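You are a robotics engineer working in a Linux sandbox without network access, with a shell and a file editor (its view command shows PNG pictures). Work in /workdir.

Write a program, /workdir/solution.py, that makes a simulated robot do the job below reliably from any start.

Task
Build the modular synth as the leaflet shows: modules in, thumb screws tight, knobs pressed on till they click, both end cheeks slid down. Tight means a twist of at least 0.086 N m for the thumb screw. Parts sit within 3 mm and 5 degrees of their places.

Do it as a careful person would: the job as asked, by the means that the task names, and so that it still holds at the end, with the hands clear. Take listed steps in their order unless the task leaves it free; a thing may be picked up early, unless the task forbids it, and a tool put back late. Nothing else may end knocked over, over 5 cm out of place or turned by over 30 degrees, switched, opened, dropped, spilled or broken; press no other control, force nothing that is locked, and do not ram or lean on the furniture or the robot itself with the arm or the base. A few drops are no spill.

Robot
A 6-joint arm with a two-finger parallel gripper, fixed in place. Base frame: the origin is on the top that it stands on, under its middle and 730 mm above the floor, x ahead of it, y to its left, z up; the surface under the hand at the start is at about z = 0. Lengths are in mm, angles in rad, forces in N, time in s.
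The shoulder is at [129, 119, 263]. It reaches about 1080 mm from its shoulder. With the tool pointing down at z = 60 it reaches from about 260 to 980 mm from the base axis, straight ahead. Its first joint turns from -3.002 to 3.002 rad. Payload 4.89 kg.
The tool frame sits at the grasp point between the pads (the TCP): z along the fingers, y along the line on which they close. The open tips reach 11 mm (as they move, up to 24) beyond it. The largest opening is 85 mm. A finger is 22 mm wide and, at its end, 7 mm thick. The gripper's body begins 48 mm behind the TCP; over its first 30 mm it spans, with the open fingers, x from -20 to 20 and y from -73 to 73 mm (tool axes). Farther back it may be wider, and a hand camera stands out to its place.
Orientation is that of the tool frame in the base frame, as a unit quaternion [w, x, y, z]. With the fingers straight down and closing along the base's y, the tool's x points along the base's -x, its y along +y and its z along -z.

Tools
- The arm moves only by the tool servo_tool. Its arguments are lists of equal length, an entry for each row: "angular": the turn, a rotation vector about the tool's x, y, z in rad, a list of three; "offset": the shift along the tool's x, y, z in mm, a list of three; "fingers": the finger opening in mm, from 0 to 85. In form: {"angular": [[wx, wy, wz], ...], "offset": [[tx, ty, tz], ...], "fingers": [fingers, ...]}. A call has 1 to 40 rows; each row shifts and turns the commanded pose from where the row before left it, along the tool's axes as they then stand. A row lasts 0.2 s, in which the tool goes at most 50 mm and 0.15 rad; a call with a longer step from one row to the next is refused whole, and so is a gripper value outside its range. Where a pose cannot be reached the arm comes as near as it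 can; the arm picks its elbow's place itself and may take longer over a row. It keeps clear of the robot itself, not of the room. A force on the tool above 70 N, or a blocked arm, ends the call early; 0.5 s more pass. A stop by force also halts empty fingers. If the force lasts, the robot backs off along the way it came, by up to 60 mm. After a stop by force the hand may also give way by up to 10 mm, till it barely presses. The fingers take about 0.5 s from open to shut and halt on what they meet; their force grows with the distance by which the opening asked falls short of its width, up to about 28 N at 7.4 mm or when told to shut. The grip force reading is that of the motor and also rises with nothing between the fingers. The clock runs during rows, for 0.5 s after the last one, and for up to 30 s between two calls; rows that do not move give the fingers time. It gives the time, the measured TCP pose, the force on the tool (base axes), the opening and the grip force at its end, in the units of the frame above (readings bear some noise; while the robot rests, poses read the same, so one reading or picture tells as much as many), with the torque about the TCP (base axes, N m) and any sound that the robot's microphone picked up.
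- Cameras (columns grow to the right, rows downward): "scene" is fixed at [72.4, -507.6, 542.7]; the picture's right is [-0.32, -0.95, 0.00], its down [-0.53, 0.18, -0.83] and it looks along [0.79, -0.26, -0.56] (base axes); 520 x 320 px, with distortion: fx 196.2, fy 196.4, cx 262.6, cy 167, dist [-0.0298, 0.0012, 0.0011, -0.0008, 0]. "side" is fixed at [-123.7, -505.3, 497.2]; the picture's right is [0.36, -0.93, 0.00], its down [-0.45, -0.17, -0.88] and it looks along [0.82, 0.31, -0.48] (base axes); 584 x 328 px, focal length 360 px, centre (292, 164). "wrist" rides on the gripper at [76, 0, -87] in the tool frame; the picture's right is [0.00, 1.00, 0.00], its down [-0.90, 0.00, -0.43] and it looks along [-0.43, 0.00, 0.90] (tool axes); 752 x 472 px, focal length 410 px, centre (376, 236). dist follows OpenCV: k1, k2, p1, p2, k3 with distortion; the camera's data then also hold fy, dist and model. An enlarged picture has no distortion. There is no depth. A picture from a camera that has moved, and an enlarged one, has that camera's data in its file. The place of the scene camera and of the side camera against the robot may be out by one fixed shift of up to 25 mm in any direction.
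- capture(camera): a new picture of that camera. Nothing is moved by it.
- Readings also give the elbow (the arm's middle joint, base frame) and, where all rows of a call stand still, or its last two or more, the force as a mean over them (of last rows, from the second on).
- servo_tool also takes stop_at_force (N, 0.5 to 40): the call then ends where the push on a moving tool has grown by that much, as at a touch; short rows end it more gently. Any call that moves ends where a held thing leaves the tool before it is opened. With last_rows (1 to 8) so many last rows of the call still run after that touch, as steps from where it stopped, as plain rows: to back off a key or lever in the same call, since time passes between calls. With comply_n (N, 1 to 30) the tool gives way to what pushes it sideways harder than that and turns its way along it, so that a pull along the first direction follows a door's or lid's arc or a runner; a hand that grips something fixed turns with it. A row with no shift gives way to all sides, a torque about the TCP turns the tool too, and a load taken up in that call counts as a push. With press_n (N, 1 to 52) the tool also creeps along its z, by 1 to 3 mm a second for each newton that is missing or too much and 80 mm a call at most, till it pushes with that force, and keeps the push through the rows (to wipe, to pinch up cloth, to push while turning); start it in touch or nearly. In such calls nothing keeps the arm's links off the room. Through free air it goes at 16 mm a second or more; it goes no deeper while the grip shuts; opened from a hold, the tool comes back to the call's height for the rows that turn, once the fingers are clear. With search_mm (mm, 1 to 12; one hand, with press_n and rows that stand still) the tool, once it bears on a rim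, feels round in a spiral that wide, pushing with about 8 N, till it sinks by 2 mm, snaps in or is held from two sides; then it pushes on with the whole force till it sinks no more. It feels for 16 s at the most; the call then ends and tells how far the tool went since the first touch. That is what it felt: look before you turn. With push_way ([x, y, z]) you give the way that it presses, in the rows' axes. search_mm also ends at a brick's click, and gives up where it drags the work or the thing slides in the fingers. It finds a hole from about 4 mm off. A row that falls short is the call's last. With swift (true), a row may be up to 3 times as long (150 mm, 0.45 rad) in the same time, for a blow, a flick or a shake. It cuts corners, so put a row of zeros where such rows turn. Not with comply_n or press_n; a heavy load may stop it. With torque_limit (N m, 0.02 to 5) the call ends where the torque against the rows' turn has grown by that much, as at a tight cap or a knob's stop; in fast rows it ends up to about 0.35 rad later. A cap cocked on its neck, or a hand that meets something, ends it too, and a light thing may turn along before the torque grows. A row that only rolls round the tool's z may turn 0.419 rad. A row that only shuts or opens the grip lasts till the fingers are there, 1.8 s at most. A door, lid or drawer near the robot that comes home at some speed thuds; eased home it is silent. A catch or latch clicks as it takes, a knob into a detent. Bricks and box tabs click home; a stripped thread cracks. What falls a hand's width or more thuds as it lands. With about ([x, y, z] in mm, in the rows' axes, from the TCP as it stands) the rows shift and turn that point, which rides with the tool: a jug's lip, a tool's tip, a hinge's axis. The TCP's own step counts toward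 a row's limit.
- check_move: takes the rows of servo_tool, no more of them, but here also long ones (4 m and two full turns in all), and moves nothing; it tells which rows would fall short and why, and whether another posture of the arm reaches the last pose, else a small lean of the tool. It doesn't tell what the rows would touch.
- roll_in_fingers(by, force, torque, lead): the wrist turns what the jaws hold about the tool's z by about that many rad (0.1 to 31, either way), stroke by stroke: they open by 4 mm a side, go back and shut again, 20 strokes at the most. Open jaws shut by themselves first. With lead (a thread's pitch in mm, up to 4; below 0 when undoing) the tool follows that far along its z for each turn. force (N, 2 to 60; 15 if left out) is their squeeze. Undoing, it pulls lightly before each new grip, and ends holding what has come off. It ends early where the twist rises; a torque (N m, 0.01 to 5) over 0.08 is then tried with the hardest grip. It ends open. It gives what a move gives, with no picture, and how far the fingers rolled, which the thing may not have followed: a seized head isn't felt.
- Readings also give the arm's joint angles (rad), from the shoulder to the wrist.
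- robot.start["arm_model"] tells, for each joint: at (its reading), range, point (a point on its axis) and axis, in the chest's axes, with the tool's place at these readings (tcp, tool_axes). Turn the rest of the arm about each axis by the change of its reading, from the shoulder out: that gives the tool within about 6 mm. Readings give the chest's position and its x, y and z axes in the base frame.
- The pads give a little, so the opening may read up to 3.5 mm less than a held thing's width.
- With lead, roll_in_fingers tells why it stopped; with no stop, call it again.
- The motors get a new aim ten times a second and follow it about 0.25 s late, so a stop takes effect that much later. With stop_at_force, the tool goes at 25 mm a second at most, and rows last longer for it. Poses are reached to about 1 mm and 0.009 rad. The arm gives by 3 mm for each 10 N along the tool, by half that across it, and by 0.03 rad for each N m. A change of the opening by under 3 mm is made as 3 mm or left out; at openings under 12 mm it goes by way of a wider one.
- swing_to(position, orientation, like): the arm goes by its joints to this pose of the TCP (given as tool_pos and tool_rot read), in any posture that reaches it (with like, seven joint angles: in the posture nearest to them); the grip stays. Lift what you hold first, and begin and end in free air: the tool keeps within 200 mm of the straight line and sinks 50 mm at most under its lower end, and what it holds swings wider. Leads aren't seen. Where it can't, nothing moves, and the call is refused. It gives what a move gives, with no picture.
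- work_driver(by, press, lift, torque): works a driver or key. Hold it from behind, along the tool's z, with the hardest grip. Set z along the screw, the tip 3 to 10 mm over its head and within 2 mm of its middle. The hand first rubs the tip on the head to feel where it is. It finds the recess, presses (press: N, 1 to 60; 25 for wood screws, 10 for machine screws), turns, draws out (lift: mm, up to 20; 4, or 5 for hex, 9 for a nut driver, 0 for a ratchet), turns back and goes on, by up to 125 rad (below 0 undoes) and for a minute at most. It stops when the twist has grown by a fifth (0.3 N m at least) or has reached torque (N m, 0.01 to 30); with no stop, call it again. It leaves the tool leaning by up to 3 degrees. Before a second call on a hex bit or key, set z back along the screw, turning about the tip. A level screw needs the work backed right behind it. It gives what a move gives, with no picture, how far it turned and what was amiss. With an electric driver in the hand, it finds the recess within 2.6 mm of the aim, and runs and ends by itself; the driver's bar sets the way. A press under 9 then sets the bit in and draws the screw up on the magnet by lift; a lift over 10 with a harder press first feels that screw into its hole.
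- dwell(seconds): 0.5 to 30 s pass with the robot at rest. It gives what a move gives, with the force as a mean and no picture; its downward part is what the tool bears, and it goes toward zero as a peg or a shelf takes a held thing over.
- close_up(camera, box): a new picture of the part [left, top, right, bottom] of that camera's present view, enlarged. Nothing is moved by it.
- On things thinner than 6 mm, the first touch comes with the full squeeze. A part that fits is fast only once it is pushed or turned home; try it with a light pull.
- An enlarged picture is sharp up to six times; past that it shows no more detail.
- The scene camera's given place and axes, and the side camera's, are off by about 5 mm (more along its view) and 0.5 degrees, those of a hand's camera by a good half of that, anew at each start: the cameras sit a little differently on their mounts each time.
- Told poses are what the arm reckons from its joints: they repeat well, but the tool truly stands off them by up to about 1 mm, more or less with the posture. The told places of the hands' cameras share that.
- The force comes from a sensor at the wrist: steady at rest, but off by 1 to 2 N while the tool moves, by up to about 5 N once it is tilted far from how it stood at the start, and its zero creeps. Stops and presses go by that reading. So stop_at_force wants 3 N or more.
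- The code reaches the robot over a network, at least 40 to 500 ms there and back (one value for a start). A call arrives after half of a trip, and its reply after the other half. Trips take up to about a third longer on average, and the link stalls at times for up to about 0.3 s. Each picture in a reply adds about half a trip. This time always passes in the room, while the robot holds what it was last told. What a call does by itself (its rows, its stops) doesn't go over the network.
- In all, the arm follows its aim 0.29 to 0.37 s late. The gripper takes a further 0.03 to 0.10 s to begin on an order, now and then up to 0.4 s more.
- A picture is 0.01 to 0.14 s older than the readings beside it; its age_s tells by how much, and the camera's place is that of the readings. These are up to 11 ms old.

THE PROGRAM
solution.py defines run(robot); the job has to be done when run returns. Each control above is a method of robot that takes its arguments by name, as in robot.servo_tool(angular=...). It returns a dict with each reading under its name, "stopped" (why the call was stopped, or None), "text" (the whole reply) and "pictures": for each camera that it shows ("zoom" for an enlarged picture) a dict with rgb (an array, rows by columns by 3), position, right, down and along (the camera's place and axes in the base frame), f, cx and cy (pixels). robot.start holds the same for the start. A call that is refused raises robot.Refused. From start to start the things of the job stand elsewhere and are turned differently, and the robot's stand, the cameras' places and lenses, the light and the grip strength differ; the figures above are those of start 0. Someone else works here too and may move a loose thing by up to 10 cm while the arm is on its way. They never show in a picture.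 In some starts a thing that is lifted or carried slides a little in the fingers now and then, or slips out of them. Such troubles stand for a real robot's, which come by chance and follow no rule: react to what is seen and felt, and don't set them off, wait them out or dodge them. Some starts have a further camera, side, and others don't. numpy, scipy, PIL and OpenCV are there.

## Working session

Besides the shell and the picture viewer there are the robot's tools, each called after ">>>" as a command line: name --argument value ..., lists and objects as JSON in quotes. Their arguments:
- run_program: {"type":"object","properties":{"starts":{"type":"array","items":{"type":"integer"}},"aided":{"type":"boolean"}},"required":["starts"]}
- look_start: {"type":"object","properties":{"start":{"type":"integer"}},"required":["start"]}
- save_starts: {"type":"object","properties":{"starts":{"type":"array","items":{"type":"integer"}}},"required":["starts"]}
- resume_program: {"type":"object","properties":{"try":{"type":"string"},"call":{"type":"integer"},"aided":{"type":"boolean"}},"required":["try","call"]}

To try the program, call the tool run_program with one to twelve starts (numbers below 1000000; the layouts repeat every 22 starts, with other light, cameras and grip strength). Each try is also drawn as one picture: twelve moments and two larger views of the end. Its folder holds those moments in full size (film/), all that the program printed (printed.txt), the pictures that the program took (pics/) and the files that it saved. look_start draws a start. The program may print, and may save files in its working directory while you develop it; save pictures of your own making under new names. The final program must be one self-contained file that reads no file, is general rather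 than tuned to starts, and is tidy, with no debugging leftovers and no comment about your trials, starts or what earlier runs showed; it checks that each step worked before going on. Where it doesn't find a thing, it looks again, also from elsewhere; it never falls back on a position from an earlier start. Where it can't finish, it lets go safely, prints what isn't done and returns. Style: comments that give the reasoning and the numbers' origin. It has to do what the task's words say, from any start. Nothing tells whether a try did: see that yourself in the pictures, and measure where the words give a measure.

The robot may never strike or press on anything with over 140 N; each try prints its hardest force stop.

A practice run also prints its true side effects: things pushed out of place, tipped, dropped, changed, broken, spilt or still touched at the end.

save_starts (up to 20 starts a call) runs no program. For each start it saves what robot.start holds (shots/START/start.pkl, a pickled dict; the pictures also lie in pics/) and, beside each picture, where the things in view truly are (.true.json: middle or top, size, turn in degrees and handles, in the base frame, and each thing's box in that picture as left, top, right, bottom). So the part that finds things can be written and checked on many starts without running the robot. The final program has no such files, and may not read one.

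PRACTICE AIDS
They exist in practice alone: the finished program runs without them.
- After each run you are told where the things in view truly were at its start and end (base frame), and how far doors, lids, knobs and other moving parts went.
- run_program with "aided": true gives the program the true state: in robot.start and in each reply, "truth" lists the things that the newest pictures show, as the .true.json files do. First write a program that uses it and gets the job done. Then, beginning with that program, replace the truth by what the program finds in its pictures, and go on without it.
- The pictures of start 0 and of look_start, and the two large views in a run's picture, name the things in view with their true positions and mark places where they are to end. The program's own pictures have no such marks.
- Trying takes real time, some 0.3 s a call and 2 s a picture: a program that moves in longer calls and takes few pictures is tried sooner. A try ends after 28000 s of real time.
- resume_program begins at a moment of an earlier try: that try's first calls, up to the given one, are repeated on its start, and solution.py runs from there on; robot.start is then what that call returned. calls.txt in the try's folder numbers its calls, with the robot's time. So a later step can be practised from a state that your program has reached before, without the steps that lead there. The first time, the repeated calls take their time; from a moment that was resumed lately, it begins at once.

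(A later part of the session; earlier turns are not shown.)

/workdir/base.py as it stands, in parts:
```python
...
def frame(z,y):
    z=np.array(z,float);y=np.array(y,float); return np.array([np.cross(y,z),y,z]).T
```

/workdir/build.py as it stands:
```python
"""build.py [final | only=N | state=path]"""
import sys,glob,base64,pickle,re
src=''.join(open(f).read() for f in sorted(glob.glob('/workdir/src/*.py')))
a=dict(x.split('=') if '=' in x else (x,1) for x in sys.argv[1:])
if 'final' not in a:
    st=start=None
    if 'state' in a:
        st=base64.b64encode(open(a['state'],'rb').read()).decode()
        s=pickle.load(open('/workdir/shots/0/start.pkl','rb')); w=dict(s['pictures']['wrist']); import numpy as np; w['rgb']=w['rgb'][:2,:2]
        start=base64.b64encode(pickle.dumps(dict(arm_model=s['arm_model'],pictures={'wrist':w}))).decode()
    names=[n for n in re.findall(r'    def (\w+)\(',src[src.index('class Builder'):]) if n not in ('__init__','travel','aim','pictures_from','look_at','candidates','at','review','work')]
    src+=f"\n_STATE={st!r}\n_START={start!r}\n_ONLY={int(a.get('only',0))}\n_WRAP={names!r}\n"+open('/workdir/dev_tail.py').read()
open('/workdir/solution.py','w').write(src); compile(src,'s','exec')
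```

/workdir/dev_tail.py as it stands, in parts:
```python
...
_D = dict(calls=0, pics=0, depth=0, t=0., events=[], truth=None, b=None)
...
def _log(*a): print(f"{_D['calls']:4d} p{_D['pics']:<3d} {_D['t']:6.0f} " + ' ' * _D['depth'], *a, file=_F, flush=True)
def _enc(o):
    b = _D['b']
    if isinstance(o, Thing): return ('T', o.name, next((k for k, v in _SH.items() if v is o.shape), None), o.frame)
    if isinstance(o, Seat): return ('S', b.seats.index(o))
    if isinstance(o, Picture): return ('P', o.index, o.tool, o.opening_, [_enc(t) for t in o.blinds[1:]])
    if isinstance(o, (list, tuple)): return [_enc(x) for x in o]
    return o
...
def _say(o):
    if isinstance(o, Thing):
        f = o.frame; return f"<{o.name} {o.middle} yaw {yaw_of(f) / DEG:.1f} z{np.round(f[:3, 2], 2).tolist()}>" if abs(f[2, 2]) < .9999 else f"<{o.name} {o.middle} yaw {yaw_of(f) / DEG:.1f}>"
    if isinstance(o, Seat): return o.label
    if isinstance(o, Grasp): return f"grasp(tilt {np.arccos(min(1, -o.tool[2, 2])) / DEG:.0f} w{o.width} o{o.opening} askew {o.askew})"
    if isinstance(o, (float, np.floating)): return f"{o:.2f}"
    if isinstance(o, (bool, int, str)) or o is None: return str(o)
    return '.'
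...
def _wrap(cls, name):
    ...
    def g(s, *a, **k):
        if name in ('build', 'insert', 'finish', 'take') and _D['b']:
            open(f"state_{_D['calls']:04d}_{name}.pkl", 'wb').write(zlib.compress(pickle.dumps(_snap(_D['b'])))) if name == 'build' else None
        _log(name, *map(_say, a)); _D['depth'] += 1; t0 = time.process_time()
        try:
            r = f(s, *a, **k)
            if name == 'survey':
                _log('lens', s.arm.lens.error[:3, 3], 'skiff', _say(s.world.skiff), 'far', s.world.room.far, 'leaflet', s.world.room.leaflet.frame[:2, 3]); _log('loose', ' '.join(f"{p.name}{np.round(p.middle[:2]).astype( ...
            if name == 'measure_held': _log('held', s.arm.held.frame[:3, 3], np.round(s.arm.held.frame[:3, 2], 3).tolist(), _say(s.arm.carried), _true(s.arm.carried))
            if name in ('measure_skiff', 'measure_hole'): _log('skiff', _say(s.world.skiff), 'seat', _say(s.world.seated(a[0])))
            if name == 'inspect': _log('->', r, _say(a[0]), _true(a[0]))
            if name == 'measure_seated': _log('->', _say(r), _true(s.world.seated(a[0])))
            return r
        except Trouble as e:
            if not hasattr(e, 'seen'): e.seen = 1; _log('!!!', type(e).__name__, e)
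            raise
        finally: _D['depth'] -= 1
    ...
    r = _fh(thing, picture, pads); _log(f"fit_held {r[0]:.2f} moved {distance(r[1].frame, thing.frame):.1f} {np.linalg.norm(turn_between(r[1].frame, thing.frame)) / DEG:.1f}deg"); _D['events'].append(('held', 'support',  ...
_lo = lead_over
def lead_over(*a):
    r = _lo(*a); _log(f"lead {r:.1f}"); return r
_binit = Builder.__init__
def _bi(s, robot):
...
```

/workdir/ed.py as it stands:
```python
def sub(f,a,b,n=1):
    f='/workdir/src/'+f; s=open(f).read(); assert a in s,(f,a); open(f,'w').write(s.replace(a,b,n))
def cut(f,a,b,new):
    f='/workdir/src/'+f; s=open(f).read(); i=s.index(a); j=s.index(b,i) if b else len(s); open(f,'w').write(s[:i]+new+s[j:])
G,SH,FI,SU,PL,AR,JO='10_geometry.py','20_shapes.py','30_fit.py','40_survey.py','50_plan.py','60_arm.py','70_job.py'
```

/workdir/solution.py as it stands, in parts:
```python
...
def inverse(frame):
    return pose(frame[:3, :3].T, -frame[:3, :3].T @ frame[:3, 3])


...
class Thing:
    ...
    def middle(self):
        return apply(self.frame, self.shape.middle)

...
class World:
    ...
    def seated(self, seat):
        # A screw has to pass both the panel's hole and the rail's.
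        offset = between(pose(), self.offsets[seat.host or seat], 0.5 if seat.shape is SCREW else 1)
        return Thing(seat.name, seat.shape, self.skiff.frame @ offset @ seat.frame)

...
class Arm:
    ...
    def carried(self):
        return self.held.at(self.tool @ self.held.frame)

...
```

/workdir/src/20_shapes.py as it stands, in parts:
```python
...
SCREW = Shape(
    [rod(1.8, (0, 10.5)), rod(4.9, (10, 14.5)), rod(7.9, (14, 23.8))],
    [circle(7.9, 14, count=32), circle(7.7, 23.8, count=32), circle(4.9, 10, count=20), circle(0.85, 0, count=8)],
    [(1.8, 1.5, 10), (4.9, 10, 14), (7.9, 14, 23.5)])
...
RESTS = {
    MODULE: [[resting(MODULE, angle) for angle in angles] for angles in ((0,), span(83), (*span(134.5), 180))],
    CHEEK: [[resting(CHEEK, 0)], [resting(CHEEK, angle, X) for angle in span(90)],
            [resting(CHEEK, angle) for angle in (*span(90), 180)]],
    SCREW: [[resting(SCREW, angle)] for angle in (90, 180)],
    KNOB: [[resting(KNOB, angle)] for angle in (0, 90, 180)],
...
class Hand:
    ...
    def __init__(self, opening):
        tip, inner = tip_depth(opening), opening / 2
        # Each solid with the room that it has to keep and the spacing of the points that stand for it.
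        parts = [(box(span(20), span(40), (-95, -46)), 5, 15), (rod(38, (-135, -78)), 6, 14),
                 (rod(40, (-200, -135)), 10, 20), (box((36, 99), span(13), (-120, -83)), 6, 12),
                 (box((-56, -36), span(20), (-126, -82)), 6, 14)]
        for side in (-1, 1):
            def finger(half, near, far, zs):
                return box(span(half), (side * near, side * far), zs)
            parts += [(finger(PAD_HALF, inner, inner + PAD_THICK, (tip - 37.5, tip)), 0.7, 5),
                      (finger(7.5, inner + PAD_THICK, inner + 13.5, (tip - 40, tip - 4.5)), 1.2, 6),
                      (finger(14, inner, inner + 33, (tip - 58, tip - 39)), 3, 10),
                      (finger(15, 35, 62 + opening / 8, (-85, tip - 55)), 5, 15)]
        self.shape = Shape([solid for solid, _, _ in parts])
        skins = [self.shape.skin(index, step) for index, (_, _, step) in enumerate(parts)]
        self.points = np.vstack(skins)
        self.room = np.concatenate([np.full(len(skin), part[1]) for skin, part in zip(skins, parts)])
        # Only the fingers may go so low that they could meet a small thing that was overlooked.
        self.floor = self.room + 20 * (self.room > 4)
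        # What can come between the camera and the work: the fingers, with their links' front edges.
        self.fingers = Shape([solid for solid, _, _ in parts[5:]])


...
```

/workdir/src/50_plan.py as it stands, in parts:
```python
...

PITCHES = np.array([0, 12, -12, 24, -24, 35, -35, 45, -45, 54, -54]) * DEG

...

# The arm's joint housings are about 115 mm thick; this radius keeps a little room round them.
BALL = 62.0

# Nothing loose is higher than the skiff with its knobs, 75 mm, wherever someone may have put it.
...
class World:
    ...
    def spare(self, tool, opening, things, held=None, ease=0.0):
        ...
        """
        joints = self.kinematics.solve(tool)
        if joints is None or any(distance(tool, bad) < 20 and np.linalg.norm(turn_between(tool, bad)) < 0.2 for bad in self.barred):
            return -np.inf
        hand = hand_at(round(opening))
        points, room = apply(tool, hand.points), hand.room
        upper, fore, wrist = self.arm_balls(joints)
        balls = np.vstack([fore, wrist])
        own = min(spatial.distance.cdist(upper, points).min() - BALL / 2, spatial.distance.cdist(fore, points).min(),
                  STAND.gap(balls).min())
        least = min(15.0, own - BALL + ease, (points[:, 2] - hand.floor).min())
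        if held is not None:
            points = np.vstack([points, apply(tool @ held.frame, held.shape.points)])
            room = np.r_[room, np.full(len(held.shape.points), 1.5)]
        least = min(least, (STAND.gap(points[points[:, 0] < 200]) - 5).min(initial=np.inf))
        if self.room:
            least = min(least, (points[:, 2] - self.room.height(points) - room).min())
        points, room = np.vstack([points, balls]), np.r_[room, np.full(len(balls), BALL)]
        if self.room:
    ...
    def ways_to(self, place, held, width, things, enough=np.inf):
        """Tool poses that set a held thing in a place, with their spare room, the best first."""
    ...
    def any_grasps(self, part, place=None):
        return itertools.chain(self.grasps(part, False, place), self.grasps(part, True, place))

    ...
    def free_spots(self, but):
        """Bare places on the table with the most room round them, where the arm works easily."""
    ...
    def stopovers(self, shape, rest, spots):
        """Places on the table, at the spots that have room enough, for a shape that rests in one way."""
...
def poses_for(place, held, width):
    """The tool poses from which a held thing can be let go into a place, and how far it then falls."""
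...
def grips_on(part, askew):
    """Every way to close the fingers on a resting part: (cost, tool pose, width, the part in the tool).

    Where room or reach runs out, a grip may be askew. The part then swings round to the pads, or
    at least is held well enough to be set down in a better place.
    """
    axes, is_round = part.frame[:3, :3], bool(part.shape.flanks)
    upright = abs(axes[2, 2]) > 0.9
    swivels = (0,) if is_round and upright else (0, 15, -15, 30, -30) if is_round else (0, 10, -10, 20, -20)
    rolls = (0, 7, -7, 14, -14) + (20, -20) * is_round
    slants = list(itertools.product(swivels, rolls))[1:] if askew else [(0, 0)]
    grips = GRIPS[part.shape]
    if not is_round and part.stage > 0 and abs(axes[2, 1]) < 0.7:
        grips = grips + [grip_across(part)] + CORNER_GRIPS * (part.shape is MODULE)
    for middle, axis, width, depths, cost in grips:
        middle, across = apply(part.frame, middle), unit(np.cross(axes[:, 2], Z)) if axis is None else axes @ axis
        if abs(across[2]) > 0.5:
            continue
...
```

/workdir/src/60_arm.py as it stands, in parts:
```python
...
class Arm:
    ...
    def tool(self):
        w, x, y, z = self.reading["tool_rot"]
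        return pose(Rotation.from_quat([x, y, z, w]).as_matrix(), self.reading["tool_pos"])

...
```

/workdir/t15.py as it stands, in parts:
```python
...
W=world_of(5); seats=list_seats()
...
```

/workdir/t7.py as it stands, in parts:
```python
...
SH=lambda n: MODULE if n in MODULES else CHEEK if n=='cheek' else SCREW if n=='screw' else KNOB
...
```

```bash
cd /workdir && cat > /tmp/e.py <<'EOF'
from ed import *
sub(PL,'''# The arm's joint housings are about 115 mm thick; this radius keeps a little room round them.
BALL = 62.0
''','''# The forearm and the wrist are about 80 mm thick; this radius keeps a little room round them. From its
# own parts, the robot stays farther away.
BALL, OWN_ROOM = 52.0, 62.0
''')
sub(PL,'.min() - BALL / 2, spatial','.min() - OWN_ROOM / 2, spatial')
sub(PL,'own - BALL + ease','own - OWN_ROOM + ease')
EOF
PYTHONPATH=. python /tmp/e.py; (OMP_NUM_THREADS=1 python t7.py 5 0 1 2 3 4 > v/a.txt &); OMP_NUM_THREADS=1 python t7.py 6 7 8 9 10 11 12; sleep 5; cat v/a.txt
```

```text
6 osc:0 fil:54a>0 env:35a>0 amp:0 scr:24>54 scr:24e>54 scr:54>54 scr:35>54 red:35 red:0 yel:0 yel:0 blu:0 blu:0 whi:0 whi:0 che:0 che:0 10
7 osc:0 fil:0 env:0 amp:0 scr:24a>54 scr:54 scr:45 scr:24>54 red:0 red:37a>0 yel:0 yel:0 blu:0 blu:12 whi:0 whi:0 che:12 che:0 8
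8 osc:0 fil:12 env:12 amp:0 scr:24>35 scr:54 scr:45>35 scr:35>35 red:0 red:35 yel:24 yel:0 blu:0 blu:0 whi:0 whi:0 che:0 che:0 7
9 osc:0 fil:0 env:45a>0 amp:0 scr:0 scr:24>45 scr:24>45 scr:24>45 red:12 red:12 yel:0 yel:24 blu:12 blu:0 whi:0 whi:14a>0(4s) che:0 che:0 12
10 osc:0 fil:24 env:0 amp:35 scr:0 scr:45>54 scr:54>54 scr:12e>54 red:0 red:0 yel:0 yel:35 blu:0 blu:0 whi:0 whi:0 che:0 che:0 7
11 osc:0 fil:0 env:35 amp:0 scr:54 scr:24>54 scr:35 scr:35e>54 red:0 red:24 yel:0 yel:0 blu:24 blu:12 whi:0 whi:24 che:0 che:0 6
12 osc:0 fil:0 env:45a>0 amp:0 scr:12>54 scr:54 scr:54 scr:35 red:35 red:0 yel:0 yel:0 blu:12 blu:12 whi:24 whi:0 che:0 che:0 7
5 osc:0 fil:12a>0 env:0 amp:0 scr:35 scr:45 scr:24>54 scr:FAIL[ 870. -537.] red:0 red:24 yel:0 yel:24 blu:0 blu:0 whi:0 whi:0 che:12 che:0 8
0 osc:0 fil:12 env:0 amp:0 scr:54 scr:12e>54 scr:45>54 scr:35 red:0 red:12 yel:0 yel:0 blu:12 blu:25a>0 whi:24 whi:0 che:0 che:0 8
1 osc:0 fil:37a>0 env:0 amp:0 scr:35 scr:45 scr:24e>54 scr:54 red:0 red:40a>0 yel:0 yel:0 blu:0 blu:0 whi:0 whi:0 che:0 che:24 8
2 osc:0 fil:54 env:24 amp:0 scr:14ae>54 scr:45 scr:35 scr:45 red:0 red:0 yel:0 yel:0 blu:0 blu:0 whi:36a>0 whi:0 che:0 che:0 8
3 osc:0 fil:24 env:0 amp:0 scr:35 scr:45 scr:0>54 scr:45>54 red:0 red:0 yel:0 yel:35 blu:12 blu:0 whi:45 whi:0 che:45a>0 che:0 6
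4 osc:0 fil:0 env:0 amp:0 scr:54 scr:35 scr:54>54 scr:37a>54 red:0 red:0 yel:24 yel:0 blu:24 blu:0 whi:0 whi:0 che:0 che:0 6
```

```bash
cd /workdir && cat >> t15.py <<'EOF'
gs=list(W.any_grasps(part)); print(len(gs))
spots=W.free_spots(part); print(spots)
for g in gs[:6]:
    so=W.stopovers(SCREW,RESTS[SCREW][0][0],spots)
    print(g.tool[:3,2],g.held.frame[:3,2],len(list(poses_for(so[0],g.held,g.width))),[len(W.ways_to(s,g.held,g.width,others)) for s in so[:8]])
EOF
python t15.py | tail -16
```

```text
-2.7 1 24 [ 0.06 -0.31 -0.95] [ 0.86 -0.46  0.2 ] leaf hand -2.7 at [-36.  20. -82.] balls 1.6 #6 floor 1.2 clutter 1.2 part -0.3 bend 0.26
-4.3 1 24 [ 0.11 -0.38 -0.92] [-0.96  0.2  -0.2 ] leaf hand -4.3 at [ 36.05 -12.02 -78.  ] balls 7.9 #6 floor 1.5 clutter 1.5 part -0.9 bend 0.49
-4.4 1 16 [ 0.   -0.73 -0.69] [ 0.34 -0.65  0.69] leaf hand -4.4 at [ 15.    64.75 -58.16] balls 33.9 #6 floor 0.3 clutter 0.9 part 1.3 bend 0.50
-4.9 1 16 [ 0.03 -0.61 -0.79] [ 0.36  0.75 -0.56] leaf hand -4.9 at [  0.   -64.75 -44.74] balls 31.4 #6 floor 0.9 clutter 0.9 part 1.2 bend 0.56
-4.9 1 16 [-0.11 -0.7  -0.7 ] [-0.28 -0.66  0.7 ] leaf hand -4.9 at [-15.    64.75 -31.33] balls 37.6 #6 floor 0.6 clutter 0.6 part 1.6 bend 0.26
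0
[np.float64(0.8), np.float64(1.2), np.float64(1.5), np.float64(2.1)] [np.float64(0.8), np.float64(0.7), np.float64(-1.1)]
[np.float64(2.4), np.float64(-1.2), np.float64(-1.0), np.float64(-1.3), np.float64(-1.2)] [np.float64(3.4), np.float64(-0.7), np.float64(-0.5), np.float64(0.4)]
[np.float64(3.7), np.float64(-1.4), np.float64(-1.4), np.float64(-0.9), np.float64(3.3)] [np.float64(3.4), np.float64(-0.7), np.float64(-0.7), np.float64(-0.3)]
[np.float64(0.9), np.float64(0.7), np.float64(-1.3), np.float64(-1.2), np.float64(-0.1)] [np.float64(3.4), np.float64(-0.7), np.float64(-0.6), np.float64(0.1)]
[np.float64(0.8), np.float64(1.2), np.float64(1.5), np.float64(2.1)] [np.float64(0.8), np.float64(0.7), np.float64(-1.1)]
[np.float64(2.4), np.float64(-1.2), np.float64(-1.0), -inf, -inf] [np.float64(3.4), np.float64(-0.7), np.float64(-0.5), -inf]
[np.float64(3.7), np.float64(-1.4), -inf, -inf, -inf] [np.float64(3.4), np.float64(-0.7), -inf, -inf]
[np.float64(0.9), np.float64(0.7), np.float64(-1.3), np.float64(-1.2), np.float64(-0.1)] [np.float64(3.4), np.float64(-0.7), np.float64(-0.6), np.float64(0.1)]
0
[array([420.,   0., 130.]), array([500.,  20., 114.]), array([580.,  40.,  94.]), array([340.,   0., 130.])]
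```

```bash
cd /workdir && cat > /tmp/e.py <<'EOF'
from ed import *
sub(SH,"(finger(15, 35, 62 + opening / 8, (-85, tip - 55)), 5, 15)]","(finger(14, 35, 62 + opening / 8, (-85, tip - 55)), 4, 15)]")
sub(SH,"20 * (self.room > 4)","20 * (self.room > 3)")
sub(PL,"PITCHES = np.array([0, 12, -12,","PITCHES = np.array([0, 6, -6, 12, -12,")
sub(PL,"(0, 15, -15, 30, -30) if is_round","(0, 12, -12, 24, -24, 36, -36) if is_round")
sub(PL,"(20, -20) * is_round","(21, -21) * is_round")
EOF
PYTHONPATH=. python /tmp/e.py; python t15.py | tail -22; OMP_NUM_THREADS=1 python t7.py 5
```

```text
1.5 1 24 [ 0.04 -0.41 -0.91] [-0.92  0.35 -0.19] leaf hand 2.7 at [ 31.62 -21.08 -78.  ] balls 13.1 #6 floor 1.5 clutter 1.5 part -0.7 bend 0.36
1.5 1 24 [ 0.04 -0.41 -0.91] [ 0.92 -0.35  0.19] leaf hand 2.4 at [-36.  20. -82.] balls 13.1 #6 floor 1.5 clutter 1.5 part -0.7 bend 0.36
-0.2 1 24 [ 0.02 -0.37 -0.93] [-0.98  0.19 -0.1 ] leaf hand -0.2 at [ 46.5 -13.  -83. ] balls 9.6 #6 floor 1.5 clutter 1.5 part -1.2 bend 0.24
-0.7 1 16 [-0.11 -0.8  -0.58] [-0.23 -0.55  0.8 ] leaf hand -0.7 at [ 14.    64.75 -44.74] balls 34.2 #6 floor 0.6 clutter 0.6 part 1.5 bend 0.24
-1.0 1 16 [-0.04 -0.52 -0.85] [-0.64  0.67 -0.38] leaf hand -1.0 at [ 14.   -64.75 -71.58] balls 31.1 #6 floor 1.3 clutter 1.3 part 0.6 bend 0.32
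-1.0 1 16 [-0.04 -0.52 -0.85] [ 0.64 -0.67  0.38] leaf hand -1.0 at [-14.    64.75 -71.58] balls 31.1 #6 floor 1.3 clutter 1.3 part 0.6 bend 0.32
-3.1 1 24 [ 0.09 -0.3  -0.95] [-0.91  0.37 -0.2 ] leaf hand -3.1 at [ 31.62 -21.08 -89.4 ] balls -0.3 #6 floor 1.2 clutter 1.2 part -0.1 bend 0.35
-3.6 1 16 [ 0.02 -0.52 -0.85] [ 0.67  0.64 -0.38] leaf hand -3.6 at [-14.   -64.75 -31.33] balls 29.7 #6 floor 1.3 clutter 1.3 part 0.6 bend 0.49
2
[np.float64(0.8), np.float64(1.2), np.float64(1.5), np.float64(2.2)] [np.float64(0.8), np.float64(0.2), np.float64(-0.7)]
[np.float64(2.8), np.float64(2.8), np.float64(2.3), np.float64(2.4), np.float64(3.1)] [np.float64(5.4), np.float64(2.5), np.float64(2.7), np.float64(3.1)]
[np.float64(3.7), np.float64(1.6), np.float64(1.5), np.float64(1.8), np.float64(3.4)] [np.float64(5.4), np.float64(2.2), np.float64(3.1), np.float64(2.2)]
[np.float64(1.1), np.float64(5.2), np.float64(2.3), np.float64(2.9), np.float64(3.4)] [np.float64(5.4), np.float64(3.1), np.float64(3.9), np.float64(3.9)]
[np.float64(0.8), np.float64(1.2), np.float64(1.5), np.float64(2.2)] [np.float64(0.8), np.float64(0.2), np.float64(-0.7)]
[np.float64(2.8), np.float64(2.8), np.float64(2.3), np.float64(2.4), np.float64(3.1)] [np.float64(5.4), np.float64(2.5), np.float64(2.7), np.float64(3.1)]
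[np.float64(3.7), np.float64(1.6), np.float64(1.5), np.float64(1.8), np.float64(3.4)] [np.float64(5.4), np.float64(2.2), np.float64(3.1), np.float64(2.2)]
[np.float64(1.1), np.float64(5.2), np.float64(2.3), np.float64(2.9), np.float64(3.4)] [np.float64(5.4), np.float64(3.1), np.float64(3.9), np.float64(3.9)]
2
[array([420.,   0., 130.]), array([500.,  20., 114.]), array([580.,  40.,  94.]), array([340.,   0., 130.])]
[ 0.04 -0.41 -0.91] [ 0. -1. -0.] 3 [3, 3, 2, 2, 2, 3, 2, 3]
[ 0.04 -0.41 -0.91] [-0.  1. -0.] 4 [4, 2, 3, 2, 3, 3, 3, 4]
5 osc:0 fil:6a>0 env:0 amp:0 scr:35 scr:45 scr:24>54 scr:24ae>54 red:0 red:24 yel:0 yel:24 blu:0 blu:0 whi:0 whi:0 che:6 che:0 8
```

```bash
cd /workdir && python - <<'EOF'
s=open('dev_tail.py').read()
a=s.index('_lo = lead_over'); b=s.index('_binit =')
s=s[:a]+'''_ee = either_end
def either_end(part, pictures, others):
    r = _ee(part, pictures, others); _log(f"either_end {r[0]:.2f} {_say(r[1])} stage {r[1].stage}"); _D['events'].append(('either', 'merit', r[0], _enc(r[1]), _enc(pictures), _enc(others), dict(pictures[0].lens.__dict__))); return r
'''+s[b:]
s=s.replace("""            if name in ('measure_skiff', 'measure_hole'): _log('skiff', _say(s.world.skiff), 'seat', _say(s.world.seated(a[0])))
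""","""            if name == 'refit': _log('skiff', _say(s.world.skiff), 'seat', _say(s.world.seated(a[0])))
            if name == 'measure_hole': _log('hole', r)
            if name in ('thread', 'lower'): _log('->', r, 'height', f"{(inverse(s.world.seated(a[0]).frame) @ s.arm.carried.frame)[2, 3]:.1f}")
""")
s=s.replace("""_log('loose', ' '.join(f"{p.name}{np.round(p.middle[:2]).astype(int).tolist()}" for p in s.world.loose))""","""_log('loose', ' '.join(f"{p.name}{np.round(p.middle[:2]).astype(int).tolist()}{'s%d' % p.stage if p.stage else ''}" for p in s.world.loose))""")
s=s.replace("    if isinstance(o, Grasp):","    if isinstance(o, tuple) and len(o) == 2: return str(o)\n    if isinstance(o, Grasp):")
open('dev_tail.py','w').write(s)
s=open('build.py').read()
s=s.replace("'review','work')","'review','work','find_view')")
open('build.py','w').write(s)
EOF
python build.py && python -m pyflakes solution.py 2>/dev/null | head; grep -n "_WRAP=" solution.py
```

```text
1970:_WRAP=['survey', 'locate_skiff', 'inspect', 'fetch', 'bring_nearer', 'take', 'measure_held', 'let_go', 'put_down', 'refit', 'measure_skiff', 'measure_hole', 'lower', 'thread', 'insert', 'measure_seated', 'hand_over', 'tighten', 'press', 'finish', 'withdraw', 'unburden', 'build', 'leave']
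```

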